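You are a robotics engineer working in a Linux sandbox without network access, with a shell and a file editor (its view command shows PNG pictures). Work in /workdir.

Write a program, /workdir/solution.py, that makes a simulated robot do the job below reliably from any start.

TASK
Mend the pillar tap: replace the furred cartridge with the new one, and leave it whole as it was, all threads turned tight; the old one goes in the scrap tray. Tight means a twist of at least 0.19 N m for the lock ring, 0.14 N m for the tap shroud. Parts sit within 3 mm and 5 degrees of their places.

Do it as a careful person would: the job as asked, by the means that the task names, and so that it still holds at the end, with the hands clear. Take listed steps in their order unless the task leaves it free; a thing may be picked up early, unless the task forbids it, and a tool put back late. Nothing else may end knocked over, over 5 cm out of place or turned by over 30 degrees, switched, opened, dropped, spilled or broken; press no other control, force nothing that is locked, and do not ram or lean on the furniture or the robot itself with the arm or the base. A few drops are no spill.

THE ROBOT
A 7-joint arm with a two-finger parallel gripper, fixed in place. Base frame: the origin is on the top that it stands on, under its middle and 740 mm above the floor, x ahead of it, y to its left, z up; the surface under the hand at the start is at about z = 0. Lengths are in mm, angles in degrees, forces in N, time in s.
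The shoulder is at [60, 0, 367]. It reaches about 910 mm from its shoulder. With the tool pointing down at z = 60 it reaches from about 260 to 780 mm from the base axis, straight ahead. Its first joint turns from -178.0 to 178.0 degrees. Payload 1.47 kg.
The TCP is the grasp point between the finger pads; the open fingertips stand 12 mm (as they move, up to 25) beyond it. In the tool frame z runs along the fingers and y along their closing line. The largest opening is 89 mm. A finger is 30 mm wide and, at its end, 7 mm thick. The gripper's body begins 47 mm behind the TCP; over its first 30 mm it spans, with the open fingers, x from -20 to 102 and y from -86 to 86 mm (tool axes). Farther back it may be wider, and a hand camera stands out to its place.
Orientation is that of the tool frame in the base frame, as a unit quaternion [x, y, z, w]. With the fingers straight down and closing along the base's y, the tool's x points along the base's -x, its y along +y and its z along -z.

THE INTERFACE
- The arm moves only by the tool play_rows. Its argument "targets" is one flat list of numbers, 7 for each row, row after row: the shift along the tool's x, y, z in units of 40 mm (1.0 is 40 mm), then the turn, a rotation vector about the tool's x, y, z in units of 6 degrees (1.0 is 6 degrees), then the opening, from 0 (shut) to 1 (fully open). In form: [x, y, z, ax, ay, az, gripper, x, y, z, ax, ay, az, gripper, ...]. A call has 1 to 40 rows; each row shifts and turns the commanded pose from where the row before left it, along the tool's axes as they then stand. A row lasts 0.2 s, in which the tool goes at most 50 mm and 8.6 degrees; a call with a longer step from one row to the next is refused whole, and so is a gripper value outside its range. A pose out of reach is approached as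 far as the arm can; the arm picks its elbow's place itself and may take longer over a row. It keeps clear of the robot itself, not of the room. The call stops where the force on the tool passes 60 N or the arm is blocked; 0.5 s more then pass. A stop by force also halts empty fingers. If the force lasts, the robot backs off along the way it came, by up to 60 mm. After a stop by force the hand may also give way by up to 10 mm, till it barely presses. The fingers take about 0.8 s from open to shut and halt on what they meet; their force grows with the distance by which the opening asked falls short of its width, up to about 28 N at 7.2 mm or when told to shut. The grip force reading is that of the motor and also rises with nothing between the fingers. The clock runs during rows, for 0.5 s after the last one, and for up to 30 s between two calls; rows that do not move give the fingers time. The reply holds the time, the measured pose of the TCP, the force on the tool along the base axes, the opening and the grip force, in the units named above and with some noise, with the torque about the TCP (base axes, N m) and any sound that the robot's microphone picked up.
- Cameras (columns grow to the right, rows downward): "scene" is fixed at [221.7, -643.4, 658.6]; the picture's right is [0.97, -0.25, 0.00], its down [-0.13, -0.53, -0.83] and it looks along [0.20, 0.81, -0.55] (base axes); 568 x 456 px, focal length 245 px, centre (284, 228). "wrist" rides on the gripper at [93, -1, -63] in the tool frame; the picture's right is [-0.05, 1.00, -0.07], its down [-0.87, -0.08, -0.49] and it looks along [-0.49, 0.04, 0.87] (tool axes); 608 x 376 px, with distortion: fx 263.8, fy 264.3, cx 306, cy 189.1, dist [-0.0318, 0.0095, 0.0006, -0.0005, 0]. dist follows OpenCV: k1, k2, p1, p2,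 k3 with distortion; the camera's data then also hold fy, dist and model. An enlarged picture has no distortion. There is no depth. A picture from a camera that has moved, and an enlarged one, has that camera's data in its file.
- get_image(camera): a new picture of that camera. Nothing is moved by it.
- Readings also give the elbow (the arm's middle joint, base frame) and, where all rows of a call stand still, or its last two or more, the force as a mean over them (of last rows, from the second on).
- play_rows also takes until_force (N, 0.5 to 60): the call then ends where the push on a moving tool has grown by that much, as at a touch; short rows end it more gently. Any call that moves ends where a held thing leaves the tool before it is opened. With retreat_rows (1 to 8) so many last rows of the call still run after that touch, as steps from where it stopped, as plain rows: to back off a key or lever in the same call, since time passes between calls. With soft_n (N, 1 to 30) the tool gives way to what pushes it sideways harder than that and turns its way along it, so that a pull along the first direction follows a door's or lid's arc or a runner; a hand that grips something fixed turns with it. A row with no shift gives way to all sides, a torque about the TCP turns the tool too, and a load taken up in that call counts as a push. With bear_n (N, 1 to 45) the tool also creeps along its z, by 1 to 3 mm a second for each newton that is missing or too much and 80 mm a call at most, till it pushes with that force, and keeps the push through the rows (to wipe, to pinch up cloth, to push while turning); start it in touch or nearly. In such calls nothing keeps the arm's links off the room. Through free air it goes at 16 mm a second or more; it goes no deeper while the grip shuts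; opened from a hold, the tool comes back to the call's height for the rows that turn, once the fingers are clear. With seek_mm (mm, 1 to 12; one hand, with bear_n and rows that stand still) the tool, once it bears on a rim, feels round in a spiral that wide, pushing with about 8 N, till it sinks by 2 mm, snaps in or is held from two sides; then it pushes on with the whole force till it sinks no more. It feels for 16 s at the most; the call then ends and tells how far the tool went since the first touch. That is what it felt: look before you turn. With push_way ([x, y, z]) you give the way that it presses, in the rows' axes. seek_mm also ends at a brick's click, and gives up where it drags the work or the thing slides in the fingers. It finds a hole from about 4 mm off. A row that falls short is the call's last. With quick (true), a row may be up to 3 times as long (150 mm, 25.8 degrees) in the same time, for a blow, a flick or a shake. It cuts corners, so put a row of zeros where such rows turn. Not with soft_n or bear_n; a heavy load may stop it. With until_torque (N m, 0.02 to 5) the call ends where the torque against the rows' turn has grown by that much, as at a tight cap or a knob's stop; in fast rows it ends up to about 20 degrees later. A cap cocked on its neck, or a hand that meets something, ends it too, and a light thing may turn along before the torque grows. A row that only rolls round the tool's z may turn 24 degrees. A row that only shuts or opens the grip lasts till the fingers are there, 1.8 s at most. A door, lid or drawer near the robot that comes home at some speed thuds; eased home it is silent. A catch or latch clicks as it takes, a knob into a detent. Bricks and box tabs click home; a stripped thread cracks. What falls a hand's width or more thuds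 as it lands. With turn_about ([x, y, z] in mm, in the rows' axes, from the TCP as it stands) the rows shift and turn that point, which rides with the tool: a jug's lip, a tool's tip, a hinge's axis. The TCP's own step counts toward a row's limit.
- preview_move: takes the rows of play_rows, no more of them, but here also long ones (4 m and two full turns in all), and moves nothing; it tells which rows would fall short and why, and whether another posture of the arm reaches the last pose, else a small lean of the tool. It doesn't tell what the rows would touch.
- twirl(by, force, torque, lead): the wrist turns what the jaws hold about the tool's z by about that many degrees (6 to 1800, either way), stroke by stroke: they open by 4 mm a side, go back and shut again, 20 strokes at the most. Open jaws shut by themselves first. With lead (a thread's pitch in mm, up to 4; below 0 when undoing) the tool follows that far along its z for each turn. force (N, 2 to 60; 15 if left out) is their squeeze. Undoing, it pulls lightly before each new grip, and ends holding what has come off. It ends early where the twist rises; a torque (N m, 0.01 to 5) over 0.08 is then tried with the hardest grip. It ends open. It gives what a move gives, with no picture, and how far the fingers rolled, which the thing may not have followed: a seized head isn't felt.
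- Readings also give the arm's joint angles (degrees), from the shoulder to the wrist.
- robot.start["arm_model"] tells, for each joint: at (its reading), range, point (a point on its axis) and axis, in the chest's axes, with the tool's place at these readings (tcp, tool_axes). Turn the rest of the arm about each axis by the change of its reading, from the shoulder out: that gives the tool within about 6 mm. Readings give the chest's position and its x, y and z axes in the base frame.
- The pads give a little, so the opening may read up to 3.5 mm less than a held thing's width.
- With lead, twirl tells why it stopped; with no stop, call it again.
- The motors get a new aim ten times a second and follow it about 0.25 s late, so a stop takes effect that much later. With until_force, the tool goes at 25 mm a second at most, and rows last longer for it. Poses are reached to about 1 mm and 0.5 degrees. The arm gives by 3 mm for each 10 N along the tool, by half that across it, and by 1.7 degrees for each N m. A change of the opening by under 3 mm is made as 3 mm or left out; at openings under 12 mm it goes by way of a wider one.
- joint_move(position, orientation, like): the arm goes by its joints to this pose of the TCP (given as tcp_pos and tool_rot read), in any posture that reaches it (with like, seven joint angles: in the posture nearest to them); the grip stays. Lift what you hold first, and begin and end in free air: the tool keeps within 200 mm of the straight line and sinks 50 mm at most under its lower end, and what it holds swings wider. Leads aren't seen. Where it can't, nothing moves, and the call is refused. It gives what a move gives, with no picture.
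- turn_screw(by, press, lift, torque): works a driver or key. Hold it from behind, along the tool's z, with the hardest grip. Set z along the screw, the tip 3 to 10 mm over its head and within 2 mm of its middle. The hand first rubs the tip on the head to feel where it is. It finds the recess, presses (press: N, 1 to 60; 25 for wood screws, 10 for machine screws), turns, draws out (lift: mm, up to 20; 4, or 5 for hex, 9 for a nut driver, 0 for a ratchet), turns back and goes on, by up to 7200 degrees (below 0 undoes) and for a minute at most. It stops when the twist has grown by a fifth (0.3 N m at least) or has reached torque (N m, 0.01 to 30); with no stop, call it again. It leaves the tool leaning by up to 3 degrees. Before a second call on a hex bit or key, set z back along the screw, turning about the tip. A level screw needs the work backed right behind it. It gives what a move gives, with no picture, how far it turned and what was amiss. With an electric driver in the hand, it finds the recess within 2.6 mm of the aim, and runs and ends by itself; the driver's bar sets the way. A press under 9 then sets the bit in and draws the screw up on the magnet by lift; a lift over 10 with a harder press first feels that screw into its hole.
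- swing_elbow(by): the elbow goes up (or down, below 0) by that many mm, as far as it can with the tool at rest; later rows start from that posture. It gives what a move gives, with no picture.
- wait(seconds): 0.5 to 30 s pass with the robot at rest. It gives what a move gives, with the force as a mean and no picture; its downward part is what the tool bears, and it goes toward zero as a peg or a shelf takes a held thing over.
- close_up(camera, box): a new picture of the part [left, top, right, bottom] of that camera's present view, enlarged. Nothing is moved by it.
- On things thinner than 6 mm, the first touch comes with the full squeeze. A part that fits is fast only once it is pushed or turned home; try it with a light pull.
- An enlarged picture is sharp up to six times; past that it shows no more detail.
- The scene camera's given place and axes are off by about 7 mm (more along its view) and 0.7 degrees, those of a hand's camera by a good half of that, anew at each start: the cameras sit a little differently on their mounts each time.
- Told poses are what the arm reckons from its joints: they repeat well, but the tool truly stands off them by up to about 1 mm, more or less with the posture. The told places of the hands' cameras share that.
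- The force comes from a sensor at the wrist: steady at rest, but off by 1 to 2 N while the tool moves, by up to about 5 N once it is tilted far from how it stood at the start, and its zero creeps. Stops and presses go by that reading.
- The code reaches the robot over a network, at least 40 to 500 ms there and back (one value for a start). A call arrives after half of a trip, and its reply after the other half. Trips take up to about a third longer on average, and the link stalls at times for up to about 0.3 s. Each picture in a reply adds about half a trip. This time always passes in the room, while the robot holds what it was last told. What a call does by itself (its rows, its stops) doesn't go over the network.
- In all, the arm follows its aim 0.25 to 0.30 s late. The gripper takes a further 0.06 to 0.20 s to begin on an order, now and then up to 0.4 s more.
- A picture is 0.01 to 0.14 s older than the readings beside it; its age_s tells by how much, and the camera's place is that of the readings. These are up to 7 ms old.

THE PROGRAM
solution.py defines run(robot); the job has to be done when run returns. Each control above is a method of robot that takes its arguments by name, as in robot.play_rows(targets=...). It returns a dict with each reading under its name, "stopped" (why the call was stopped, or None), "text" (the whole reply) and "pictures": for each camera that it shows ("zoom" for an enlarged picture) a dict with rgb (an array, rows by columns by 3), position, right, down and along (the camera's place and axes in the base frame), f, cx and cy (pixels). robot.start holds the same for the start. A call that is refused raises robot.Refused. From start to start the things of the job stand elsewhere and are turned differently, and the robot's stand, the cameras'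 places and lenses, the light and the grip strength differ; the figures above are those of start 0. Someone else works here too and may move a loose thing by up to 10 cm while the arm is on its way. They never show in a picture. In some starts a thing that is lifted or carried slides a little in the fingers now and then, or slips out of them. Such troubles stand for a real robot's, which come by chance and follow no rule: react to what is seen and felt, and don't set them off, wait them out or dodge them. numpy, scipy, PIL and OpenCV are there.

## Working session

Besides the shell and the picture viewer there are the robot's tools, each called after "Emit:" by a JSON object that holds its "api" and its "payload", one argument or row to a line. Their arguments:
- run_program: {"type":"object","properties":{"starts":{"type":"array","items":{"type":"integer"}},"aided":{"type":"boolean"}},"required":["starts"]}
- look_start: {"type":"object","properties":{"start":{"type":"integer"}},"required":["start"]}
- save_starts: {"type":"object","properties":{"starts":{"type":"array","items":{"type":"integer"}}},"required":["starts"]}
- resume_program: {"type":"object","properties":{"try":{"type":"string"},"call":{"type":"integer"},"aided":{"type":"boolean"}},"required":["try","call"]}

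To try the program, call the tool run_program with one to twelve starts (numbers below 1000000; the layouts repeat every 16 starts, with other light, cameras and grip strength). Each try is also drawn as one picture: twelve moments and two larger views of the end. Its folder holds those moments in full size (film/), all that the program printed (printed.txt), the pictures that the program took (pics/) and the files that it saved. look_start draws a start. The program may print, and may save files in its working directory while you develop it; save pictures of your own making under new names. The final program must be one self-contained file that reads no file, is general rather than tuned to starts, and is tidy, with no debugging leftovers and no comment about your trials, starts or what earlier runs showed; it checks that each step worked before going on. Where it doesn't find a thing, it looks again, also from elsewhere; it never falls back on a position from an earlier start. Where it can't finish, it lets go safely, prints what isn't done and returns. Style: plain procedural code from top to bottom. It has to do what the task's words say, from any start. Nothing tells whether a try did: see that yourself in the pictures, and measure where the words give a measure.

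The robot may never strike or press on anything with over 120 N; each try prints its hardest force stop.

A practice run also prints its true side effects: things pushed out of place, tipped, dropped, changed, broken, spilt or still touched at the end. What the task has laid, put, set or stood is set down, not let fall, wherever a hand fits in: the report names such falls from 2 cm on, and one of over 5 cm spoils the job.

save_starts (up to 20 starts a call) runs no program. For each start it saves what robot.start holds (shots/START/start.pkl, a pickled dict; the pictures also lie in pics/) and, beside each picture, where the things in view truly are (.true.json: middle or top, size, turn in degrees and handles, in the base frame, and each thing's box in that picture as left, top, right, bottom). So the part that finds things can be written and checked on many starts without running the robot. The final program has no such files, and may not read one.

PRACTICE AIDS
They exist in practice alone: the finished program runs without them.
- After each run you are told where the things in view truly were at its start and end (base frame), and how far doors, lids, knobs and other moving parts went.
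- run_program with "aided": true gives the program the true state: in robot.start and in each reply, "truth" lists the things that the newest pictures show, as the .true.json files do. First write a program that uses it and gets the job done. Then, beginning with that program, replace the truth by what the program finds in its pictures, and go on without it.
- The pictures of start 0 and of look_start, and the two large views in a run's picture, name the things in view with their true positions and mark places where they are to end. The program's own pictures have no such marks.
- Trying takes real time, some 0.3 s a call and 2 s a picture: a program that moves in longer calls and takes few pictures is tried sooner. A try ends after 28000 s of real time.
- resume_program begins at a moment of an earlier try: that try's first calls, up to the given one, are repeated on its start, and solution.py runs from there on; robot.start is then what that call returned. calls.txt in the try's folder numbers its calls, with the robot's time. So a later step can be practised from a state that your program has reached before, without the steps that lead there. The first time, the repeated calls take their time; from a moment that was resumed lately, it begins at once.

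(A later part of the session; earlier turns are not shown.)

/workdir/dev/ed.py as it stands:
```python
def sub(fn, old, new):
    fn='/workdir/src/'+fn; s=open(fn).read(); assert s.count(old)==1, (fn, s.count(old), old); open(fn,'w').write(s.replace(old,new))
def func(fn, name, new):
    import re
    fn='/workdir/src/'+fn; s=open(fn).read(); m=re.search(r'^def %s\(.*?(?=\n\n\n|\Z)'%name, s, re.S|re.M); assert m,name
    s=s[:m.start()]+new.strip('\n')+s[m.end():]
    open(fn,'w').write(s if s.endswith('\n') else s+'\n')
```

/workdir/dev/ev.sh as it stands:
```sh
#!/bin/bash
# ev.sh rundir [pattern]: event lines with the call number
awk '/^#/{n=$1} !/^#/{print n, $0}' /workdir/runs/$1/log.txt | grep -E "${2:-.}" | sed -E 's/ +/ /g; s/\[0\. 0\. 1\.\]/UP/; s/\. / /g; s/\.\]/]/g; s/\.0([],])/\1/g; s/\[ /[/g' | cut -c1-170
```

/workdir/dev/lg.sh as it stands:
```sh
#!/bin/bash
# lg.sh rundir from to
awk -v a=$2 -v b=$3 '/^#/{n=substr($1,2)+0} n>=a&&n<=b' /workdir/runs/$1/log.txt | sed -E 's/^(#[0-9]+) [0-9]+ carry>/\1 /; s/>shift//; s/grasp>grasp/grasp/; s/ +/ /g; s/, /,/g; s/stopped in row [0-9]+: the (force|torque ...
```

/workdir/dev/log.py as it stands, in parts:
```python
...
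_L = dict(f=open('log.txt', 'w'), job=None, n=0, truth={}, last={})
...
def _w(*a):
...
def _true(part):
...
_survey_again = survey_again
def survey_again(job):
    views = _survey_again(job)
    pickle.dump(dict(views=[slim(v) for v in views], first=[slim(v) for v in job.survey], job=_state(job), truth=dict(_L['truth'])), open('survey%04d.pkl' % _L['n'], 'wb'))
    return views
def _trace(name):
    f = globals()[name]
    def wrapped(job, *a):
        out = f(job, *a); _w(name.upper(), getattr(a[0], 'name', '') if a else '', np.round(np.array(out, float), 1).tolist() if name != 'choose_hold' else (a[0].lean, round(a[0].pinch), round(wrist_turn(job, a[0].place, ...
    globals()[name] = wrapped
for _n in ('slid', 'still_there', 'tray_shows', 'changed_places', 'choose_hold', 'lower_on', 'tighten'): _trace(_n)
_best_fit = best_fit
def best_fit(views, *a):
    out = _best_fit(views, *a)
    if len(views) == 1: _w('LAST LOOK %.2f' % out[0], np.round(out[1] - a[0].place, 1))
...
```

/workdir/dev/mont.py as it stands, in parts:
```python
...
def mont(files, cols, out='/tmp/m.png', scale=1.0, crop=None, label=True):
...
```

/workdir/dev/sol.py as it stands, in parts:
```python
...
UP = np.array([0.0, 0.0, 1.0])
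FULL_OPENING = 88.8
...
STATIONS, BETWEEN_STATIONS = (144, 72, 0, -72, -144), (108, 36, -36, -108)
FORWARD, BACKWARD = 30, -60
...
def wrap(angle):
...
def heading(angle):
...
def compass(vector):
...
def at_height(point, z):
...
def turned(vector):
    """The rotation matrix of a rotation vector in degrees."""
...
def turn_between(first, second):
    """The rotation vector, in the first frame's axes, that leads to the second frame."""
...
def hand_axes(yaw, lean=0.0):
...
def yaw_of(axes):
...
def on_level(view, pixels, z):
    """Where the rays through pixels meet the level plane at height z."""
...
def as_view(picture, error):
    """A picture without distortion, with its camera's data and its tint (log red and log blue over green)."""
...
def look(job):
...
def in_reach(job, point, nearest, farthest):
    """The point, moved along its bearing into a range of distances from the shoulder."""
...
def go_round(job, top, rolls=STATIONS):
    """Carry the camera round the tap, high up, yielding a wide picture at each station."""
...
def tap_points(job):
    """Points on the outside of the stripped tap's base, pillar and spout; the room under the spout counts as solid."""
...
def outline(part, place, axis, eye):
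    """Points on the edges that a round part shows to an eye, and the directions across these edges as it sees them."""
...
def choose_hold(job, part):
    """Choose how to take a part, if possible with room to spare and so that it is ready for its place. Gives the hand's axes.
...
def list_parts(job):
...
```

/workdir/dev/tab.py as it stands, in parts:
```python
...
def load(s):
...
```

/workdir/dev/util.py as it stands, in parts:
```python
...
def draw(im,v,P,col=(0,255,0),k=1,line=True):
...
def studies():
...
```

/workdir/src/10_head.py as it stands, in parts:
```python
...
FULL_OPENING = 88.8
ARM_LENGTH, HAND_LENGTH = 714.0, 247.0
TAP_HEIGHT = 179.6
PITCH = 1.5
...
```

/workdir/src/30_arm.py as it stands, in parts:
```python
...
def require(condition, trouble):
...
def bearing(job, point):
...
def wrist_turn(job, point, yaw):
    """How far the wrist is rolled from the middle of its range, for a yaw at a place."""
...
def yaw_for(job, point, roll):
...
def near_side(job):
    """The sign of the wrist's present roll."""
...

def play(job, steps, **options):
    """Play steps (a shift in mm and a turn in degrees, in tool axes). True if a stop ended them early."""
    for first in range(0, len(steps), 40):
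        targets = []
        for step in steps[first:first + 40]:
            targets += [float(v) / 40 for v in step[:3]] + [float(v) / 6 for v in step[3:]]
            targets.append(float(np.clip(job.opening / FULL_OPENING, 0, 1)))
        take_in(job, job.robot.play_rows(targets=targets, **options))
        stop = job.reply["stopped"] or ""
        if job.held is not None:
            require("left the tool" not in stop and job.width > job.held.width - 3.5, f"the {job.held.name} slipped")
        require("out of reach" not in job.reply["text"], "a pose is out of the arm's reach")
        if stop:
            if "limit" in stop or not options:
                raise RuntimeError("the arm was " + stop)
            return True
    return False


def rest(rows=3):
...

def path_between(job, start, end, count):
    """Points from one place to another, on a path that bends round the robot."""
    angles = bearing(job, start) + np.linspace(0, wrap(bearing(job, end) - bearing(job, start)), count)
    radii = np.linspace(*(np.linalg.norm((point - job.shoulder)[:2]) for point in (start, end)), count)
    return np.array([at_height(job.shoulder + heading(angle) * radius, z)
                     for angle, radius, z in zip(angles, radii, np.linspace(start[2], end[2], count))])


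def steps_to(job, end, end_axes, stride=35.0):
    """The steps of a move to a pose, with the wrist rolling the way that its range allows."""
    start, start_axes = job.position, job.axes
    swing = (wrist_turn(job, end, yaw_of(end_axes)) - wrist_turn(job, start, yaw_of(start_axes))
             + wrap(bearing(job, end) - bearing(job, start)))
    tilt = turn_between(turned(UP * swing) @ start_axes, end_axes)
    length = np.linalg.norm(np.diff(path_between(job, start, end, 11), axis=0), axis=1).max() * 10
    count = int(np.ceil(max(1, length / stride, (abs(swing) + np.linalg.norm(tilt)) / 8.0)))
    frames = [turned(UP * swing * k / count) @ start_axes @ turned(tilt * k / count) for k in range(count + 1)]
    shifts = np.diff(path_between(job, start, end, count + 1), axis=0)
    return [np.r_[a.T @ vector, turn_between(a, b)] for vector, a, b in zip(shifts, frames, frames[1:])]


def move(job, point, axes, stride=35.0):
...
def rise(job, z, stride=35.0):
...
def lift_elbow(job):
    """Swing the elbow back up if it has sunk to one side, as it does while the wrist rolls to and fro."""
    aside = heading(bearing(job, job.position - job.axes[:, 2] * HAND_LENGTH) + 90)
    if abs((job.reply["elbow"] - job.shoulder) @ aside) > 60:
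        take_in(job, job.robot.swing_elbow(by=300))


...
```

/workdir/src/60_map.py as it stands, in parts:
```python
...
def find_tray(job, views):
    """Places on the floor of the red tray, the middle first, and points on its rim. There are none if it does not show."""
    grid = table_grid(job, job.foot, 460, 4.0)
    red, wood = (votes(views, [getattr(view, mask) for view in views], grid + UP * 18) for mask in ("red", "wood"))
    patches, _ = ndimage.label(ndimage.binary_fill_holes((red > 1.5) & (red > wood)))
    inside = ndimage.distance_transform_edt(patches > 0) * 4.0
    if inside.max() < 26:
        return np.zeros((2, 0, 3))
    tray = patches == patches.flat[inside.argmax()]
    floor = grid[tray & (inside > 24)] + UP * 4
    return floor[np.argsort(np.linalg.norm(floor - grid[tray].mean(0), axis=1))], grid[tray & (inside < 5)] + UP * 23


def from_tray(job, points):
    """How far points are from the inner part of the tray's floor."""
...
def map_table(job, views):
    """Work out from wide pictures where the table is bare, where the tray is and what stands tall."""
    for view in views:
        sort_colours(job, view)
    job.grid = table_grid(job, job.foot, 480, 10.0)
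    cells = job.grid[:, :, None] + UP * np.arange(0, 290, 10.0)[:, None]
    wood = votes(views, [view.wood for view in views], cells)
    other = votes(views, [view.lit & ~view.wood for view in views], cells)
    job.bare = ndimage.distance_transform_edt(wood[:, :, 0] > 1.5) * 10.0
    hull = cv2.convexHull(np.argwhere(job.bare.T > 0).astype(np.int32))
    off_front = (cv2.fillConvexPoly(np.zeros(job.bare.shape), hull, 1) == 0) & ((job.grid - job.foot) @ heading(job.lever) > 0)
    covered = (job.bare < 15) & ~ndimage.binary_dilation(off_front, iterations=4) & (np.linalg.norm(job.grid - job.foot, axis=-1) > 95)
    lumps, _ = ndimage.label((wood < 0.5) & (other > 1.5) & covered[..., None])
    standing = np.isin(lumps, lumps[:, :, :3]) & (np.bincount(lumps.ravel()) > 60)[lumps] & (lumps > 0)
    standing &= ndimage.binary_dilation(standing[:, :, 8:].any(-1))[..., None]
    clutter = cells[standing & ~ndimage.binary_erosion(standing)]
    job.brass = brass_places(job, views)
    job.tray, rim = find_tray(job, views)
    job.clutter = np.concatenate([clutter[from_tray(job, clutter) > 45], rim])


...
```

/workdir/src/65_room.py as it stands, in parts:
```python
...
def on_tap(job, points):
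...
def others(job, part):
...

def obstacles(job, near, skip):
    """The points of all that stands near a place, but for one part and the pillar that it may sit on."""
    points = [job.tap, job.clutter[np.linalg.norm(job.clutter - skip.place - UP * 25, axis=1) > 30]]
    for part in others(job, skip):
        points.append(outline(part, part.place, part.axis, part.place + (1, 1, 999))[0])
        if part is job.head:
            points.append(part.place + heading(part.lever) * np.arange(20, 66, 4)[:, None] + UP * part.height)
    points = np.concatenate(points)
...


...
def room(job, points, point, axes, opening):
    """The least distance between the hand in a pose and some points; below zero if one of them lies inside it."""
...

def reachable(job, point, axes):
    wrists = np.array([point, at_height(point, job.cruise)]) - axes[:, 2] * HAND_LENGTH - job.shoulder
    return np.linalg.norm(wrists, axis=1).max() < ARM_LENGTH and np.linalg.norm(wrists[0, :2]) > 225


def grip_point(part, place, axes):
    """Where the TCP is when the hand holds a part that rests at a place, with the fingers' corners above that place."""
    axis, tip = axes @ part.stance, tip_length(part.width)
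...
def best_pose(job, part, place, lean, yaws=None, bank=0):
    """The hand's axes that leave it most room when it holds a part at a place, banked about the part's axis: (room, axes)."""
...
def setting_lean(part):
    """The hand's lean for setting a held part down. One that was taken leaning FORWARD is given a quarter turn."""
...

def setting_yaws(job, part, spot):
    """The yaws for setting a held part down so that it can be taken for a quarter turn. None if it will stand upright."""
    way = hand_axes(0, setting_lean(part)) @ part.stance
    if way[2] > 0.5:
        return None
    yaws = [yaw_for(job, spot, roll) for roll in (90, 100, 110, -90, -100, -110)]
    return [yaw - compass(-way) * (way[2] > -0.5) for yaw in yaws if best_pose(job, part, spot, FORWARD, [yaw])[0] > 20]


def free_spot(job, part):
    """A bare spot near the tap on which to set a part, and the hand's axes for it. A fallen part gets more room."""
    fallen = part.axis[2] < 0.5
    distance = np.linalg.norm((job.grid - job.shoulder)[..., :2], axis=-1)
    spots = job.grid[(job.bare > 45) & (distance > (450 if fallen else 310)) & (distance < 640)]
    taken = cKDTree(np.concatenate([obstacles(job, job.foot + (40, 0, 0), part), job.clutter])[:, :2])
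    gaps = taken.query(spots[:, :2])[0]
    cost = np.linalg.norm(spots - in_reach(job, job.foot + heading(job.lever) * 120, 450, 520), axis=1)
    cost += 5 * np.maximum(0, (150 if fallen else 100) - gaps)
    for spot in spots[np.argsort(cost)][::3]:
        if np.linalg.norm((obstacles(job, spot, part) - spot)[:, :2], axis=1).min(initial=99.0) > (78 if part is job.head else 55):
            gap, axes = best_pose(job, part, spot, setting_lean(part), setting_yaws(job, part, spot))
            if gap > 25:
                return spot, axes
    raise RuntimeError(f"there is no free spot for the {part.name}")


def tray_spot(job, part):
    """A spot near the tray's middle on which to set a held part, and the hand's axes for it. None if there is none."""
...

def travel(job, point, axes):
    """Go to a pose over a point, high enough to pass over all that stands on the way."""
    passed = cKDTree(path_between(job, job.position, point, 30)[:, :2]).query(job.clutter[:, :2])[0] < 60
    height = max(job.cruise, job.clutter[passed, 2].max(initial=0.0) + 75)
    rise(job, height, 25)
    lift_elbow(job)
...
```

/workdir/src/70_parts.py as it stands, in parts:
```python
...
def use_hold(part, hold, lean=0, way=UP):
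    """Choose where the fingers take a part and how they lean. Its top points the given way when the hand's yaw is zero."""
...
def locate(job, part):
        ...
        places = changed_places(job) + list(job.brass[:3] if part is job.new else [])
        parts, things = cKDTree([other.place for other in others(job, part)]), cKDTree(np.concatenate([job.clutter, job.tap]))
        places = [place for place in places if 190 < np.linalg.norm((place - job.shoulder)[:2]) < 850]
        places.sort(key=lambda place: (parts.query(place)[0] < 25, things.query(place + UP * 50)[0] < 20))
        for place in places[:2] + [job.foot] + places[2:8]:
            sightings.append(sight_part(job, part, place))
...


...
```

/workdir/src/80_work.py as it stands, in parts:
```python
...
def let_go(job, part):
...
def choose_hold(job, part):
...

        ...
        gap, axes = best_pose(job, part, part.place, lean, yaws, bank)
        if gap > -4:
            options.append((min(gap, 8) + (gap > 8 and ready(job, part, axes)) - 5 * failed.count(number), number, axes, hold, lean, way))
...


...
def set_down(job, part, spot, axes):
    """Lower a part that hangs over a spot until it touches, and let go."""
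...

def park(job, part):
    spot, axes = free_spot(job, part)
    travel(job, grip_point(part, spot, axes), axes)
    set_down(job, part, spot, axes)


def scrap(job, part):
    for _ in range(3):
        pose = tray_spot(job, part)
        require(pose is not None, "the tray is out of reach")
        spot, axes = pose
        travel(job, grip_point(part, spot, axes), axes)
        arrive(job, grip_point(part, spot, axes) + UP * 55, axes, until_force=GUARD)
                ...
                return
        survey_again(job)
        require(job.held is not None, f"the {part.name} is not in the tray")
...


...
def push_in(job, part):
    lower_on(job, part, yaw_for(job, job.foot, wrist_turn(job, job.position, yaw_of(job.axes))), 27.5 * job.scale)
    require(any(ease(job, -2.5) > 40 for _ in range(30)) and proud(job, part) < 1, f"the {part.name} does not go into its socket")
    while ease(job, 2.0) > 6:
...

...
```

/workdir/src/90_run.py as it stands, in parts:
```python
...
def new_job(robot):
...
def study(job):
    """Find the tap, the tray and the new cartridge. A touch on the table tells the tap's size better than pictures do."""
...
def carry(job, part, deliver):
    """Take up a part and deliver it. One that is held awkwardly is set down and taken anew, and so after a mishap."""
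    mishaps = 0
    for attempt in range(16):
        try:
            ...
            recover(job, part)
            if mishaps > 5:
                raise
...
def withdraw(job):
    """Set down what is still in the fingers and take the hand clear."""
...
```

```bash
cd /workdir
cat > dev/t.py <<'EOF'
from ed import *
func('30_arm.py','path_between','''
def path_between(job, start, end, count):
    """Points from one place to another, on a path that bends round the robot."""
    angles = bearing(job, start) + np.linspace(0, wrap(bearing(job, end) - bearing(job, start)), count)
    radii = np.linspace(*(np.linalg.norm((point - job.shoulder)[:2]) for point in (start, end)), count)
    return np.array([at_height(job.shoulder + heading(angle) * radius, z)
                     for angle, radius, z in zip(angles, radii, np.linspace(start[2], end[2], count))])


def poses_to(job, end, end_axes, stride=35.0):
    """The points and the axes that lead to a pose, with the wrist rolling the way that its range allows."""
    start, start_axes = job.position, job.axes
    swing = (wrist_turn(job, end, yaw_of(end_axes)) - wrist_turn(job, start, yaw_of(start_axes))
             + wrap(bearing(job, end) - bearing(job, start)))
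    tilt = turn_between(turned(UP * swing) @ start_axes, end_axes)
    length = np.linalg.norm(np.diff(path_between(job, start, end, 11), axis=0), axis=1).max() * 10
    count = int(np.ceil(max(1, length / stride, (abs(swing) + np.linalg.norm(tilt)) / 8.0)))
    frames = [turned(UP * swing * k / count) @ start_axes @ turned(tilt * k / count) for k in range(count + 1)]
    return path_between(job, start, end, count + 1), frames
''')
func('30_arm.py','steps_to','''
def steps_to(job, end, end_axes, stride=35.0):
    points, frames = poses_to(job, end, end_axes, stride)
    return [np.r_[a.T @ vector, turn_between(a, b)] for vector, a, b in zip(np.diff(points, axis=0), frames, frames[1:])]
''')
sub('60_map.py','''    return floor[np.argsort(np.linalg.norm(floor - grid[tray].mean(0), axis=1))], grid[tray & (inside < 5)] + UP * 23
''','''    wall = np.concatenate([grid[tray & (inside < 5)] + UP * z for z in (8, 16, 24)])
    return floor[np.argsort(np.linalg.norm(floor - grid[tray].mean(0), axis=1))], wall
''')
sub('60_map.py','and points on its rim.','and points on its wall.')
sub('60_map.py','''    job.tray, rim = find_tray(job, views)
    job.clutter = np.concatenate([clutter[from_tray(job, clutter) > 45], rim])
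''','''    job.tray, job.tray_wall = find_tray(job, views)
    job.clutter = clutter[from_tray(job, clutter) > 45]
''')
func('60_map.py','survey_again','''
def survey_again(job):
    """Map the table anew, from the stations of the first survey. Tall things may have shifted, but none are new. Gives the pictures."""
    rise(job, job.top[2] + 200)
    if job.held is None:
        job.opening = FULL_OPENING
    known, views = cKDTree(job.clutter[:, :2]), list(go_round(job, job.survey_middle))
    map_table(job, views)
    if not len(job.tray):
        map_table(job, views + list(go_round(job, job.top + UP * 30, BETWEEN_STATIONS)))
    job.clutter = job.clutter[known.query(job.clutter[:, :2])[0] < 100]
    return views
''')
func('65_room.py','obstacles','''
def surroundings(job, skip):
    """Points on all that stands on the table, but for one part."""
    points = [job.tap, job.tray_wall, job.clutter[np.linalg.norm(job.clutter - skip.place - UP * 25, axis=1) > 30]]
    for part in others(job, skip):
        points.append(outline(part, part.place, part.axis, part.place + (1, 1, 999))[0])
        if part is job.head:
            points.append(part.place + heading(part.lever) * np.arange(20, 66, 4)[:, None] + UP * part.height)
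    return np.concatenate(points)


def obstacles(job, near, skip):
    """A part's surroundings near a place, without the pillar if that place is on it."""
    points = surroundings(job, skip)
    return points[(np.linalg.norm((points - near)[:, :2], axis=1) < 330) & ~(on_tap(job, points) & on_tap(job, near))]
''')
func('65_room.py','setting_yaws','''
def setting_yaws(job, part, spot):
    """The yaws at which a held part may be set on a spot, or None for any. A fallen one is left fit for its quarter turn."""
    way = hand_axes(0, setting_lean(part)) @ part.stance
    if way[2] > 0.5:
        return [yaw_for(job, spot, roll * near_side(job)) for roll in (90, 100, 110)] if part.lean == FORWARD else None
    yaws = [yaw_for(job, spot, roll) for roll in (90, 100, 110, -90, -100, -110)]
    return [yaw - compass(-way) * (way[2] > -0.5) for yaw in yaws if best_pose(job, part, spot, FORWARD, [yaw])[0] > 20]
''')
func('65_room.py','free_spot','''
def free_spot(job, part):
    """A bare spot near the tap on which to set a part, and the hand's axes for it. A fallen part gets more room."""
    fallen = part.axis[2] < 0.5
    distance = np.linalg.norm((job.grid - job.shoulder)[..., :2], axis=-1)
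    gaps = cKDTree(surroundings(job, part)[:, :2]).query(job.grid[..., :2])[0]
    cost = np.linalg.norm(job.grid - in_reach(job, job.foot + heading(job.lever) * 120, 450, 520), axis=-1)
    cost += 5 * np.maximum(0, (150 if fallen else 100) - gaps)
    free = (job.bare > 45) & (distance > (450 if fallen else 310)) & (distance < 640) & (gaps > (78 if part is job.head else 55))
    for spot in job.grid[free][np.argsort(cost[free])][::3]:
        gap, axes = best_pose(job, part, spot, setting_lean(part), setting_yaws(job, part, spot))
        if gap > 25:
            return spot, axes
    raise RuntimeError(f"there is no free spot for the {part.name}")
''')
sub('65_room.py','''def travel(job, point, axes):''','''def low_passage(job, part, point, axes):
    """The least height under the cruising height at which a held part can be taken to a pose over a point, or None."""
    points, poses = surroundings(job, part), list(zip(*poses_to(job, point, axes)))
    for height in np.arange(job.position[2] + 15, job.cruise, 25):
        if all(room(job, points, at_height(place, height - 50), frame, 70) > 22 for place, frame in poses):
            return height
    return None


def travel(job, point, axes):''')
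func('80_work.py','park','''
def park(job, part):
    spot, axes = free_spot(job, part)
    point = grip_point(part, spot, axes)
    height = low_passage(job, part, point, axes)
    if height is None:
        travel(job, point, axes)
    else:
        rise(job, height, 25)
        move(job, at_height(point, height), axes, 25)
    set_down(job, part, spot, axes)
''')
sub('80_work.py','        if gap > -4:','        if gap > -10:')
sub('90_run.py','range(16)','range(30)')
sub('90_run.py','mishaps > 5','mishaps > 9')
EOF
python3 dev/t.py && cat > dev/e15.py <<'EOF'


def _run(robot):
    job = new_job(robot); study(job); part = job.new
    rng = np.random.default_rng(int(abs(job.camera.f) * 1000) + 6)
    carry(job, job.head, park)
    carry(job, part, lambda job, part: None); home = at_height(job.brass[0], job.foot[2])
    for k in range(3):
        p = home + (job.foot - home) * rng.uniform(0, .25) + rng.normal(0, 15, 3)
        axes = hand_axes(yaw_for(job, p, 90)); p = in_reach(job, p, 300, 690)
        job.held = None; travel(job, p, axes)
        let_go(job, part); play(job, rest(15)); look(job); play(job, rest(1)); part.place = at_height(p, job.foot[2])
        t = _true(part); _w('DROP', (p - job.foot).round(), '->', (np.array(t.get('centre', job.foot)) - job.foot).round(), t.get('tilt'))
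        n = _L['n']
        carry(job, part, lambda job, part: None); print('recovered', k, 'calls', _L['n'] - n)
    withdraw(job)
EOF
dev/build.sh dev/log.py dev/e15.py; grep -n "clutter" src/*.py | cut -c1-140
```

```text
src/60_map.py:95:    clutter = cells[standing & ~ndimage.binary_erosion(standing)]
src/60_map.py:98:    job.clutter = clutter[from_tray(job, clutter) > 45]
src/60_map.py:106:    known, views = cKDTree(job.clutter[:, :2]), list(go_round(job, job.survey_middle))
src/60_map.py:110:    job.clutter = job.clutter[known.query(job.clutter[:, :2])[0] < 100]
src/65_room.py:25:    points = [job.tap, job.tray_wall, job.clutter[np.linalg.norm(job.clutter - skip.place - UP * 25, axis=1) > 30]]
src/65_room.py:122:    tall = cKDTree(job.clutter[job.clutter[:, 2] > job.cruise - 45, :2])
src/65_room.py:138:    passed = cKDTree(path_between(job, job.position, point, 30)[:, :2]).query(job.clutter[:, :2])[0] < 60
src/65_room.py:139:    height = max(job.cruise, job.clutter[passed, 2].max(initial=0.0) + 75)
src/70_parts.py:109:        parts, things = cKDTree([other.place for other in others(job, part)]), cKDTree(np.concatenate([job.clutter, job.
```

Emit:
{"api": "run_program", "payload": {
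  "starts": [4,5,6,9,14,15],
  "aided": true
}}

```text
start 4: the program ran to its end; ended at 398 s after 224 calls; force stops 0; side effects: none; picture: runs/035_start4/film.png
truly, at the start (base frame, mm): new cartridge middle [70.0, 599.0, 31.0], turned -175.0 degrees; tap shroud middle [126.0, 639.0, 126.0], turned -76.0 degrees; tap head middle [109.0, 634.0, 160.0], turned -76.0 degrees; scrap tray top [126.0, 362.0, 3.0], turned -88.0 degrees; scrap tray middle [126.0, 362.0, 10.0], turned -88.0 degrees; leaflet middle [347.0, 608.0, 129.0], turned -74.0 degrees
truly, at the end (base frame, mm): new cartridge middle [-204.0, 579.0, 9.0], turned -66.0 degrees; tap shroud middle [126.0, 639.0, 126.0], turned -76.0 degrees; tap head middle [-51.0, 486.0, 16.0], turned -80.0 degrees; scrap tray top [126.0, 362.0, 3.0], turned -88.0 degrees; shampoo flask middle [-109.0, 772.0, 59.0], turned -62.0 degrees
Trying again, as a pose is out of the arm's reach
FAILED RuntimeError("the arm was stopped in row 4: the arm was blocked (arm near the robot's body); the commanded pose is now the measured one") ['carry', 'locate', 'sight_part', 'sight_part', 'travel', 'move', 'play'] 180

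start 5: the program ran to its end; ended at 1340 s after 625 calls; force stops 0; side effects: none; picture: runs/035_start5/film.png
truly, at the start (base frame, mm): new cartridge middle [333.0, 347.0, 24.0], turned 176.0 degrees; tap shroud middle [340.0, 269.0, 124.0], turned -150.0 degrees; tap head middle [350.0, 254.0, 159.0], turned 33.0 degrees; scrap tray top [529.0, 336.0, -5.0], turned -75.0 degrees; shampoo flask middle [298.0, 54.0, 51.0], turned 10.0 degrees
truly, at the end (base frame, mm): new cartridge middle [590.0, 170.0, 24.0], turned 129.0 degrees; tap shroud middle [340.0, 269.0, 124.0], turned -150.0 degrees; tap head middle [462.0, 152.0, 9.0], turned 139.0 degrees; furred cartridge middle [340.0, 270.0, 129.0], turned 33.0 degrees; scrap tray top [536.0, 337.0, -5.0], turned -79.0 degrees; scrap tray middle [536.0, 337.0, 4.0], turned -79.0 degrees; shampoo flask middle [298.0, 54.0, 51.0], turned 10.0 degrees
recovered 0 calls 96
Trying again, as the new cartridge is not to be seen
recovered 1 calls 289
recovered 2 calls 100

start 6: the program ran to its end; ended at 1057 s after 480 calls; force stops 0; side effects: none; picture: runs/035_start6/film.png
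truly, at the start (base frame, mm): new cartridge middle [592.0, 31.0, 28.0], turned 161.0 degrees; tap shroud middle [419.0, 78.0, 124.0], turned 162.0 degrees; tap head middle [418.0, 60.0, 158.0], turned -4.0 degrees; scrap tray top [656.0, -21.0, -1.0], turned 84.0 degrees; leaflet middle [539.0, 291.0, 132.0], turned -18.0 degrees
truly, at the end (base frame, mm): new cartridge middle [400.0, -72.0, 28.0], turned -72.0 degrees; tap shroud middle [419.0, 78.0, 124.0], turned 162.0 degrees; tap head middle [520.0, -107.0, 13.0], turned 145.0 degrees; furred cartridge middle [419.0, 78.0, 128.0], turned -4.0 degrees; scrap tray top [656.0, -22.0, -1.0], turned 83.0 degrees; shampoo flask middle [255.0, -156.0, 56.0], turned -7.0 degrees; scrap tray middle [656.0, -22.0, 7.0], turned 83.0 degrees
Trying again, as a pose is out of the arm's reach
Trying again, as a pose is out of the arm's reach
Trying again, as a pose is out of the arm's reach
Trying again, as a pose is out of the arm's reach
Trying again, as a pose is out of the arm's reach
Trying again, as a pose is out of the arm's reach
Trying again, as a pose is out of the arm's reach
Trying again, as a pose is out of the arm's reach
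Trying again, as a pose is out of the arm's reach
recovered 0 calls 170
recovered 1 calls 96
recovered 2 calls 97

start 9: the program ran to its end; ended at 790 s after 379 calls; force stops 0; side effects: none; picture: runs/035_start9/film.png
truly, at the start (base frame, mm): new cartridge middle [494.0, 367.0, 30.0], turned -50.0 degrees; tap shroud middle [505.0, 270.0, 120.0], turned -141.0 degrees; tap head middle [508.0, 254.0, 152.0], turned 11.0 degrees; scrap tray top [717.0, 214.0, 4.0], turned 22.0 degrees; hand wash flask middle [241.0, 388.0, 60.0], turned 48.0 degrees; shampoo flask middle [381.0, 4.0, 60.0], turned 47.0 degrees
truly, at the end (base frame, mm): new cartridge middle [626.0, 41.0, 30.0], turned 106.0 degrees; tap shroud middle [505.0, 270.0, 120.0], turned -141.0 degrees; tap head middle [541.0, 123.0, 16.0], turned 104.0 degrees; scrap tray top [717.0, 214.0, 4.0], turned 22.0 degrees; shampoo flask middle [381.0, 4.0, 60.0], turned 47.0 degrees; scrap tray middle [717.0, 214.0, 13.0], turned 22.0 degrees
recovered 0 calls 70
recovered 1 calls 94
recovered 2 calls 99

start 14: the program ran to its end; ended at 763 s after 375 calls; force stops 0; side effects: none; picture: runs/035_start14/film.png
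truly, at the start (base frame, mm): new cartridge middle [315.0, -324.0, 28.0], turned -162.0 degrees; tap shroud middle [434.0, -279.0, 125.0], turned -155.0 degrees; tap head middle [437.0, -261.0, 160.0], turned 169.0 degrees; scrap tray top [192.0, -306.0, -1.0], turned 151.0 degrees
truly, at the end (base frame, mm): new cartridge middle [364.0, -68.0, 28.0], turned -112.0 degrees; tap shroud middle [434.0, -279.0, 125.0], turned -155.0 degrees; tap head middle [483.0, -115.0, 12.0], turned 142.0 degrees; furred cartridge middle [434.0, -279.0, 130.0], turned 169.0 degrees; scrap tray top [192.0, -306.0, -1.0], turned 151.0 degrees; shampoo flask middle [601.0, -119.0, 55.0], turned -144.0 degrees; scrap tray middle [192.0, -306.0, 7.0], turned 151.0 degrees
recovered 0 calls 95
recovered 1 calls 71
recovered 2 calls 93

start 15: the program ran to its end; ended at 827 s after 433 calls; force stops 0; side effects: none; picture: runs/035_start15/film.png
truly, at the start (base frame, mm): new cartridge middle [459.0, 294.0, 28.0], turned -40.0 degrees; tap shroud middle [436.0, 373.0, 127.0], turned -73.0 degrees; tap head middle [426.0, 388.0, 163.0], turned -148.0 degrees; scrap tray top [280.0, 351.0, -1.0], turned 83.0 degrees; leaflet middle [466.0, 89.0, 118.0], turned -161.0 degrees
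truly, at the end (base frame, mm): new cartridge middle [227.0, 513.0, 28.0], turned 136.0 degrees; tap shroud middle [436.0, 373.0, 127.0], turned -73.0 degrees; tap head middle [354.0, 521.0, 12.0], turned -171.0 degrees; scrap tray top [280.0, 351.0, -1.0], turned 83.0 degrees; shampoo flask middle [422.0, 629.0, 55.0], turned -121.0 degrees; scrap tray middle [280.0, 351.0, 7.0], turned 83.0 degrees
recovered 0 calls 96
recovered 1 calls 96
recovered 2 calls 99
```

```bash
cd /workdir && dev/lg.sh 035_start4 212 224 J | sed 's/_run>carry>//; s/ F \[[^]]*\] T [^ ]*//' | cut -c1-150; echo; dev/ev.sh 035_start6 'DROP|CHOOSE|SIGHT' | head -9| cut -c1-120;  grep -E "recover|park" runs/035_start6/log.txt | sed -n '9,22p' | sed 's/_run>carry>//; s/ F \[[^]]*\] T [^ ]*//' | cut -c1-130; echo; dev/ev.sh 035_start5 'DROP|CHOOSE|SIGHT|CHANGED' | sed -n '10,38p' | sed 's/ new cartridge//' | cut -c1-130
```

```text
#212 377 park>set_down>arrive p [-199.2,580.3,67.0] y25.1 J [96,55,24,-27,47,-75] w 20.4 | new cartridge [-204,578,47] y-65 t90 in(5,-0,20)
#213 378 park>set_down>arrive p [-199.1,580.8,61.7] y24.4 J [96,56,23,-27,48,-75] w 20.4 | new cartridge [-204,579,42] y-65 t90 in(5,0,20)
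#214 384 park>set_down>touch_down p [-199.0,581.1,29.3] y24.5 J [97,60,22,-28,45,-74] w 20.4 STOP | new cartridge [-204,579,9] y-65 t90 in(6,0,20)
#215 385 park>set_down>let_go>set_jaws p [-199.0,581.1,29.3] y24.5 J [97,60,22,-28,45,-74] w 28.9 | new cartridge [-204,579,9] y-66 t90 in(6,0,20)
#216 388 park>set_down>rise p [-198.1,580.2,244.4] y24.5 J [92,40,31,-21,67,-78] w 28.9 | 
#217 390 locate>sight_part>sight_part>travel>move p [-218.3,558.8,244.3] y56.5 J [89,40,38,-25,66,-105] w 28.9 | 
#218 391 locate>sight_part>sight_part>travel>lift_elbow p [-218.5,558.6,243.9] y56.5 J [94,38,30,-19,65,-108] w 28.9 | 
#219 392 locate>sight_part>sight_part p [-218.5,558.6,243.9] y56.5 J [94,38,30,-19,65,-108] w 28.9 | 
#221 396 locate>sight_part>sight_part>travel>move p [-214.7,600.6,244.2] y-65.4 J [108,43,9,-7,68,3] w 28.9 | 
#222 396 locate>sight_part>sight_part p [-215.1,600.6,244.1] y-65.3 J [108,43,9,-7,68,3] w 28.9 | 
#224 398 locate>sight_part>sight_part>travel>move p [-211.9,597.8,244.3] y-80.3 J [108,42,10,-7,67,18] w 28.9 stopped in row 4: the arm was blocked (a

#50 CHOOSE_HOLD head (0, 10, -106)
#80 SIGHT new cartridge [591 34 -4] -> 0.65 [592.3 31.3 -4.3] UP true [592, 31, 28] 161.0 0
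#80 CHOOSE_HOLD new cartridge (0, 39, 150)
#96 DROP [182 -60 0] -> [462 -193 10] 90
#104 SIGHT new cartridge [602 18 -4] -> 0.36 [626 7.2 -0.3] [-0.36 -0.93 0 ] true [881, -115, 6] 116.0 90
#132 SIGHT new cartridge [878 -111 -4] -> 0.63 [881.5 -115.2 -4.3] [0.9 0.44 0 ] true [881, -115, 6] 116.0 90
#132 CHOOSE_HOLD new cartridge (-40, 26, 34)
#175 SIGHT new cartridge [881 -115 -4] -> 0.50 [880.8 -115.4 -4.3] [0.9 0.44 0 ] true [881, -115, 6] 116.0 90
#203 SIGHT new cartridge [881 -111 -4] -> 0.62 [881.3 -115.4 -4.3] [0.9 0.44 0 ] true [881, -115, 6] 116.0 90
#140 297 recover>let_go>set_jaws p [868.7, -120.5, 37.3] y-154.1 J [-19, 96, 33, -1, 34, -56] w 29.1   | 
#143 304 recover p [819.6, -107.4, 240.2] y-124.8 J [-21, 76, 34, -4, 75, -70] w 29.1   | 
#144 305 recover>let_go>set_jaws p [819.6, -107.4, 240.2] y-124.8 J [-21, 76, 34, -4, 75, -70] w 29.1   | 
#146 309 recover p [815.5, -105.9, 240.1] y-122.9 J [-21, 76, 34, -5, 77, -71] w 29.1   | 
#147 311 recover>let_go>set_jaws p [815.5, -105.9, 240.1] y-122.9 J [-21, 76, 34, -5, 77, -71] w 29.1   | 
#149 314 recover p [809.6, -105.3, 239.2] y-120.1 J [-22, 74, 33, -5, 76, -74] w 29.1   | 
#150 316 recover>let_go>set_jaws p [809.6, -105.3, 239.2] y-120.1 J [-22, 74, 33, -5, 76, -74] w 29.1   | 
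#153 320 recover p [805.8, -104.0, 240.3] y-118.6 J [-22, 72, 31, -2, 76, -75] w 29.1   | 
#154 322 recover>let_go>set_jaws p [805.8, -104.0, 240.3] y-118.6 J [-22, 72, 31, -2, 76, -75] w 29.1   | 
#156 325 recover p [799.9, -102.5, 240.0] y-115.9 J [-19, 76, 30, -3, 82, -77] w 29.1   | 
#157 327 recover>let_go>set_jaws p [799.9, -102.5, 240.0] y-115.9 J [-19, 76, 30, -3, 82, -77] w 29.1   | 
#159 330 recover p [789.8, -100.1, 239.5] y-110.4 J [-21, 73, 30, -4, 82, -82] w 29.1   | 
#160 332 recover>let_go>set_jaws p [789.8, -100.1, 239.5] y-110.4 J [-21, 73, 30, -4, 82, -82] w 29.1   | 
#163 336 recover p [783.9, -98.0, 240.8] y-107.3 J [-21, 70, 28, -2, 82, -85] w 29.1   | 

#154 CHOOSE_HOLD (8, 68, 34)
#179 SIGHT [630 130 -9] -> 0.63 [630.4 129.7 -9 ] [0.21 -0.98 0 ] true [630, 129, 2] -167.0 90
#179 CHOOSE_HOLD (30, 27, -91)
#205 SIGHT [630 100 -9] -> 0.65 [630.3 101.8 -9 ] UP true [630, 101, 24] 179.0 0
#205 CHOOSE_HOLD (0, 41, 90)
#221 DROP [-3 65 26] -> [-24 173 11] 90
#230 SIGHT [337 335 -9] -> 0.31 [339.3 324.2 -9 ] [-0.8 -0.6 0 ] true [316, 443, 2] 112.0 90
#246 CHANGED_PLACES [[439.1, 146.6, -9], [307.1, 437.6, -9], [241.1, 422.6, -9], [346.1, 332.6, -9], [322.1, 548.6, -9], [304.1, 2
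#256 SIGHT [322 549 -9] -> 0.16 [302.1 529.6 -9 ] UP true [316, 443, 2] 112.0 90
#265 SIGHT [496 279 -9] -> 0.32 [503.9 301.2 -5 ] [-0.41 0.91 0 ] true [316, 443, 2] 112.0 90
#274 SIGHT [340 270 -9] -> 0.28 TAP [-0.5 1.25 16.5 ] UP true [316, 443, 2] 112.0 90
#285 SIGHT [745 27 -9] -> 0.15 [720.1 45.4 -9 ] [-0.56 0.83 0 ] true [316, 443, 2] 112.0 90
#294 SIGHT [484 345 -9] -> 0.32 [491.5 360.8 -5 ] [-0.02 -1 0 ] true [316, 443, 2] 112.0 90
#303 SIGHT [-20 336 -9] -> 0.34 [-8.5 317.7 -9 ] [0.03 1 0 ] true [316, 443, 2] 112.0 90
#314 SIGHT [586 282 -9] -> 0.31 [559.5 287.2 -5 ] [-0.91 -0.41 0 ] true [316, 443, 2] 112.0 90
#324 SIGHT [-11 387 -9] -> 0.15 [8.9 408.2 -9 ] UP true [316, 443, 2] 112.0 90
#333 SIGHT [307 513 -9] -> 0.17 [297.3 531.7 -9 ] UP true [316, 443, 2] 112.0 90
#344 SIGHT [337 335 -9] -> 0.31 [356.1 338.8 -9 ] UP true [316, 443, 2] 112.0 90
#360 CHANGED_PLACES [[307.1, 437.6, -9], [445.1, 146.6, -9], [349.1, 332.6, -9], [322.1, 548.6, -9], [304.1, 248.6, 35.5], [496.1,
#370 SIGHT [322 549 -9] -> 0.16 [300.3 527.5 -9 ] UP true [316, 443, 2] 112.0 90
#379 SIGHT [496 279 -9] -> 0.32 [504.1 300.7 -5 ] [-0.44 0.9 0 ] true [316, 443, 2] 112.0 90
#388 SIGHT [340 270 -9] -> 0.27 TAP [0.75 0.5 17.25] UP true [316, 443, 2] 112.0 90
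#398 SIGHT [484 330 -9] -> 0.32 [501.9 304.2 -5 ] [-0.37 0.93 0 ] true [316, 443, 2] 112.0 90
#408 SIGHT [-11 387 -9] -> 0.15 [10 407.9 -9 ] UP true [316, 443, 2] 112.0 90
#419 SIGHT [481 387 -9] -> 0.33 [490.8 360.1 -5 ] [-0.03 -1 0 ] true [316, 443, 2] 112.0 90
#428 SIGHT [595 327 -9] -> 0.30 [579.8 315.4 -5 ] [0.16 0.99 0 ] true [316, 443, 2] 112.0 90
#437 SIGHT [308 710 -9] -> 0.13 [285 723.6 -9 ] [-0.97 -0.22 0 ] true [316, 443, 2] 112.0 90
#446 SIGHT [307 438 -9] -> 0.63 [315.3 443.3 -9 ] [0.93 0.37 0 ] true [316, 443, 2] 112.0 90
#446 CHOOSE_HOLD (-32, 27, 142)
```

```bash
cd /workdir && grep -B3 "carry>recover p" runs/035_start4/log.txt | sed 's/_run>carry>//; s/ F \[[^]]*\] T [^ ]*//' | cut -c1-150; cat > dev/t2.py <<'EOF'
from util import *
for s in (0,4,2):
    st=pickle.load(open(f'shots/{s}/start.pkl','rb')); v=as_view(st['pictures']['scene'],np.zeros(6))
    if s==0: print(on_level(v,np.array([[141,247.],[131,247],[151,247]]),100), {k:np.array(x).round(1).tolist() for k,x in st['arm_model'].items() if k in('point','tcp')})
import subprocess
ims=[]
for s in (0,4,20):
    st=pickle.load(open(f'shots/{s}/start.pkl','rb')); v=as_view(st['pictures']['scene'],np.zeros(6)); im=v.rgb.copy()
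    draw(im,v,np.array([[-40,140,z] for z in (100,900)])); ims.append(im)
mont(ims,3)
EOF
python3 dev/t2.py; for r in 028_start4 025_start4; do grep -E "set_down>touch" runs/$r/log.txt | sed 's/ F \[[^]]*\] T [^ ]*//' | cut -c1-110; done
```

```text
SIGHT new cartridge [-204.  578.   -2.] -> 0.67 [-204.8  578.6   -1.6] [-0.91 -0.42  0.  ]  true [-205.0, 579.0, 9.0] -65.0 90
CHOOSE_HOLD new cartridge (30, 26, 90)
#186 330 pick_up>travel>move p [-191.8, 576.4, 242.6] y-57.6 J [105, 68, 40, -37, 109, 0] w 29.6   | 
#187 331 recover p [-191.8, 576.9, 243.0] y-57.6 J [106, 69, 40, -37, 109, 0] w 29.6   | 
[[-112.74  180.47  100.  ]
 [-148.54  189.52  100.  ]
 [ -76.94  171.42  100.  ]] {'point': [[60.0, 0.0, 0.0], [60.0, 0.0, 0.0], [89.9, 213.6, 198.3], [133.7, 190.8, 216.3], [403.6, -28.8, 263.0], [403.6, -28.8, 263.0], [455.1, -84.9, 166.1]], 'tcp': [455.4, -85.0, 16.3]}
#69 109 carry>park>set_down>touch_down>shift p [-24.6, 628.4, 27.9] y7.7 J [19, -24, 43, -76] w 46.2  stopped 
#123 232 carry>park>set_down>touch_down>shift p [-44.0, 518.0, 27.9] y-48.9 J [21, -31, 30, -8] w 45.1  stoppe
#185 370 carry>park>set_down>touch_down>shift p [195.4, 489.0, 25.9] y14.5 J [31, -46, 31, -88] w 36.6  stoppe
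#214 421 carry>scrap>set_down>touch_down>shift p [126.2, 358.6, 62.6] y-10.3 J [32, -44, 17, -57] w 15.9  stop
#304 624 carry>park>set_down>touch_down>shift p [-11.5, 417.1, 74.7] y8.7 J [42, -46, 29, -55] w 7.8  stopped 
#68 93 park>set_down>touch_down>shift p [-24.6, 648.3, 27.8] y7.1 w 46.6  stopped in row 17: the force on the 
#122 210 park>set_down>touch_down>shift p [-34.2, 538.5, 29.0] y140.3 w 45.1  stopped in row 15: the force on 
#185 338 park>set_down>touch_down>shift p [196.3, 488.9, 24.8] y14.6 w 36.3  stopped in row 18: the force on t
#211 379 scrap>set_down>touch_down>shift p [126.1, 357.4, 62.7] y-0.6 w 15.5  stopped in row 17: the force on 
#234 424 push_in>pick_up>park>set_down>touch_down>shift p [29.3, 466.5, 74.5] y23.4 w 7.8  stopped in row 17: 
```

View /tmp/m.png

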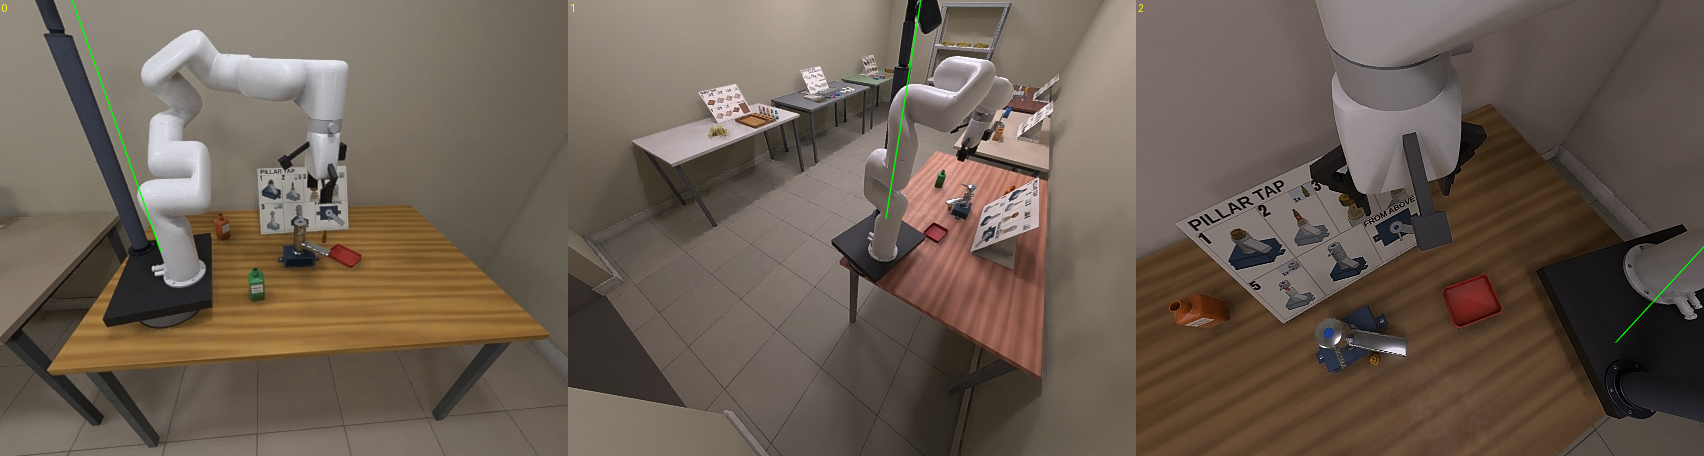

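```bash
cd /workdir
cat > dev/t.py <<'EOF'
from ed import *
sub('10_head.py','ARM_LENGTH, HAND_LENGTH = 714.0, 247.0\n','ARM_LENGTH, WRIST_OFFSET, HAND_LENGTH = 638.0, 76.0, 247.0\nLEFTMOST_BEARING = 106  # beyond it the arm meets the mast on the robot\'s stand\n')
sub('30_arm.py','''def play(job, steps, **options):''','''def wrist_of(point, axes):
    return point - axes[:, 2] * HAND_LENGTH


def stretch(job, point, axes):
    """How far the arm has to stretch for a pose of the hand."""
    wrist = (wrist_of(point, axes) - job.shoulder) @ axes
    return np.hypot(np.linalg.norm(wrist[:2]) - WRIST_OFFSET, wrist[2])


def play(job, steps, **options):''')
sub('30_arm.py','''        require("out of reach" not in job.reply["text"], "a pose is out of the arm's reach")''','''        require("out of reach" not in job.reply["text"] and "robot's body" not in stop, "a pose is out of the arm's reach")''')
sub('30_arm.py','''    return path_between(job, start, end, count + 1), frames
''','''    points = path_between(job, start, end, count + 1)
    longest = max(ARM_LENGTH, stretch(job, start, start_axes), stretch(job, end, end_axes))
    return [point - heading(bearing(job, point)) * max(0, stretch(job, point, frame) - longest)
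            for point, frame in zip(points, frames)], frames
''')
sub('30_arm.py','"""The points and the axes that lead to a pose, with the wrist rolling the way that its range allows."""','"""The points and the axes that lead to a pose, all in reach and with the wrist rolling the way that its range allows."""')
sub('30_arm.py','bearing(job, job.position - job.axes[:, 2] * HAND_LENGTH)','bearing(job, wrist_of(job.position, job.axes))')
func('65_room.py','reachable','''
def reachable(job, point, axes):
    """Whether the hand can come down to a pose from the cruising height."""
    wrist = wrist_of(point, axes)
    return (max(stretch(job, point, axes), stretch(job, at_height(point, job.cruise), axes)) < ARM_LENGTH
            and np.linalg.norm((wrist - job.shoulder)[:2]) > 225 and bearing(job, wrist) < LEFTMOST_BEARING)
''')
sub('70_parts.py','''        parts, things = cKDTree([other.place for other in others(job, part)]), cKDTree(np.concatenate([job.clutter, job.tap]))
''','')
sub('70_parts.py','''        places.sort(key=lambda place: (parts.query(place)[0] < 25, things.query(place + UP * 50)[0] < 20))
        for place in places[:2] + [job.foot] + places[2:8]:''','''        places.sort(key=lambda place: any(np.linalg.norm(other.place - place) < 30 for other in others(job, part)))
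        for place in places[:2] + [job.foot] + places[2:10]:''')
EOF
python3 dev/t.py && dev/build.sh && cat > dev/t2.py <<'EOF'
from util import *
import time
for st in sorted(studies()):
    dot,close,wide=study(st); T=load(st); h=T['tap head']
    s=(h['foot_top_z'][1]-T['new cartridge']['foot_top_z'][0])/179.6
    job=new_job(SimpleNamespace(start=pickle.load(open(f'shots/{st}/start.pkl','rb'))))
    job.top,job.scale,job.foot=dot,s,dot-UP*179.6*s
    job.lever=h['yaw']-90; job.spout=job.lever+50; job.cruise=job.foot[2]+245; job.tap=tap_points(job)
    map_table(job,wide); list_parts(job); out=[]
    for n in ('head','shroud','lock ring'):
        p=job.parts[n]; sp,ax=free_spot(job,p); p.place=sp; p.lever=yaw_of(ax)+180; out.append('%d/%d'%(bearing(job,sp),np.linalg.norm((sp-job.shoulder)[:2])))
    p=job.old; choose_hold(job,p); sp,ax=tray_spot(job,p); p.place=sp; out.append('old %d %d off %d'%(p.lean,p.pinch,np.linalg.norm((sp-job.tray[0])[:2])))
    p=job.new; ax=choose_hold(job,p); out.append('new %d %d %d gap %d'%(p.lean,p.pinch,p.aside,room(job,obstacles(job,p.place,p),grip_point(p,p.place,ax),ax,p.opening)))
    p.axis=heading(0)
    for lean,turn in ((0,180),(0,0),(-32,0),(0,90),(FORWARD,180)):
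        use_hold(p,p.lying[0],lean,heading(turn)); t0=time.time()
        try: sp,ax=free_spot(job,p); out.append('%d/%d'%(bearing(job,sp),np.linalg.norm((sp-job.shoulder)[:2]))+('(%ds)'%(time.time()-t0) if time.time()-t0>2 else ''))
        except RuntimeError: out.append('NONE')
    print(st,*out)
EOF
python3 dev/t2.py
```

```text
0 -11/406 -11/569 -22/496 old 0 39 off 0 new 0 39 0 gap 32 -25/638 -25/638 -25/638 -25/638 84/511
1 -4/476 -9/359 -19/473 old 0 39 off 0 new 0 39 0 gap 20 -11/638 -11/638 -11/638 -11/638 -14/623
2 -72/457 -78/333 -72/583 old 0 40 off 0 new 0 40 0 gap 38 -89/526 -89/526 -89/526 -89/526 -91/506
4 100/497 100/618 102/377 old 0 39 off 0 new -8 55 6 gap 10 23/452 23/452 23/452 23/452 23/452
5 18/442 17/566 4/361 old 0 40 off 0 new 0 57 0 gap 11 2/520 2/520 2/520 2/520 NONE
6 -15/465 -12/346 -18/588 old 0 39 off 0 new 0 39 0 gap 15 -35/453 -35/453 -35/453 -35/453 -35/453
7 -26/443 -26/568 -14/576 old 0 38 off 0 new 0 54 6 gap 9 -42/526 -42/526 -42/526 -42/526 -42/526
8 -9/494 -16/601 -12/315 old 0 38 off 0 new 0 38 0 gap 27 -28/543 -28/543 -28/543 -28/543 NONE
11 -31/473 -40/568 -35/323 old -8 42 off 16 new 0 42 0 gap 11 -30/637 -30/637 -30/637 -52/514 -52/514
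12 3/459 -5/562 -12/449 old 0 38 off 0 new -16 54 0 gap 31 0/639 4/630 4/630 0/639 -15/539
13 -22/422 -25/555 -37/464 old 0 37 off 0 new 0 37 0 gap 35 -33/635 -33/635 -33/635 -33/635 84/491
19 -7/447 -14/561 -23/473 old -8 37 off 0 new 0 37 0 gap 21 -4/635 -4/635 -4/635 -4/635 -24/576
25 14/480 2/535 24/335 old 0 36 off 0 new 0 36 0 gap 20 -8/450 -8/450 -8/450 -8/450 -8/450
36 100/497 100/619 102/378 old 0 39 off 0 new 8 55 -6 gap 7 NONE NONE 115/586 NONE 33/450
42 14/464 4/552 -3/441 old -8 36 off 8 new 0 36 0 gap 24 13/636 13/636 13/636 13/636 -2/621
46 -17/432 -12/311 -23/615 old 0 40 off 0 new 0 40 0 gap 32 6/456 6/456 6/456 0/623 6/456
47 59/581 72/537 79/428 old 0 40 off 0 new 0 57 0 gap 14 100/489 100/489 100/489 100/489 100/489
```

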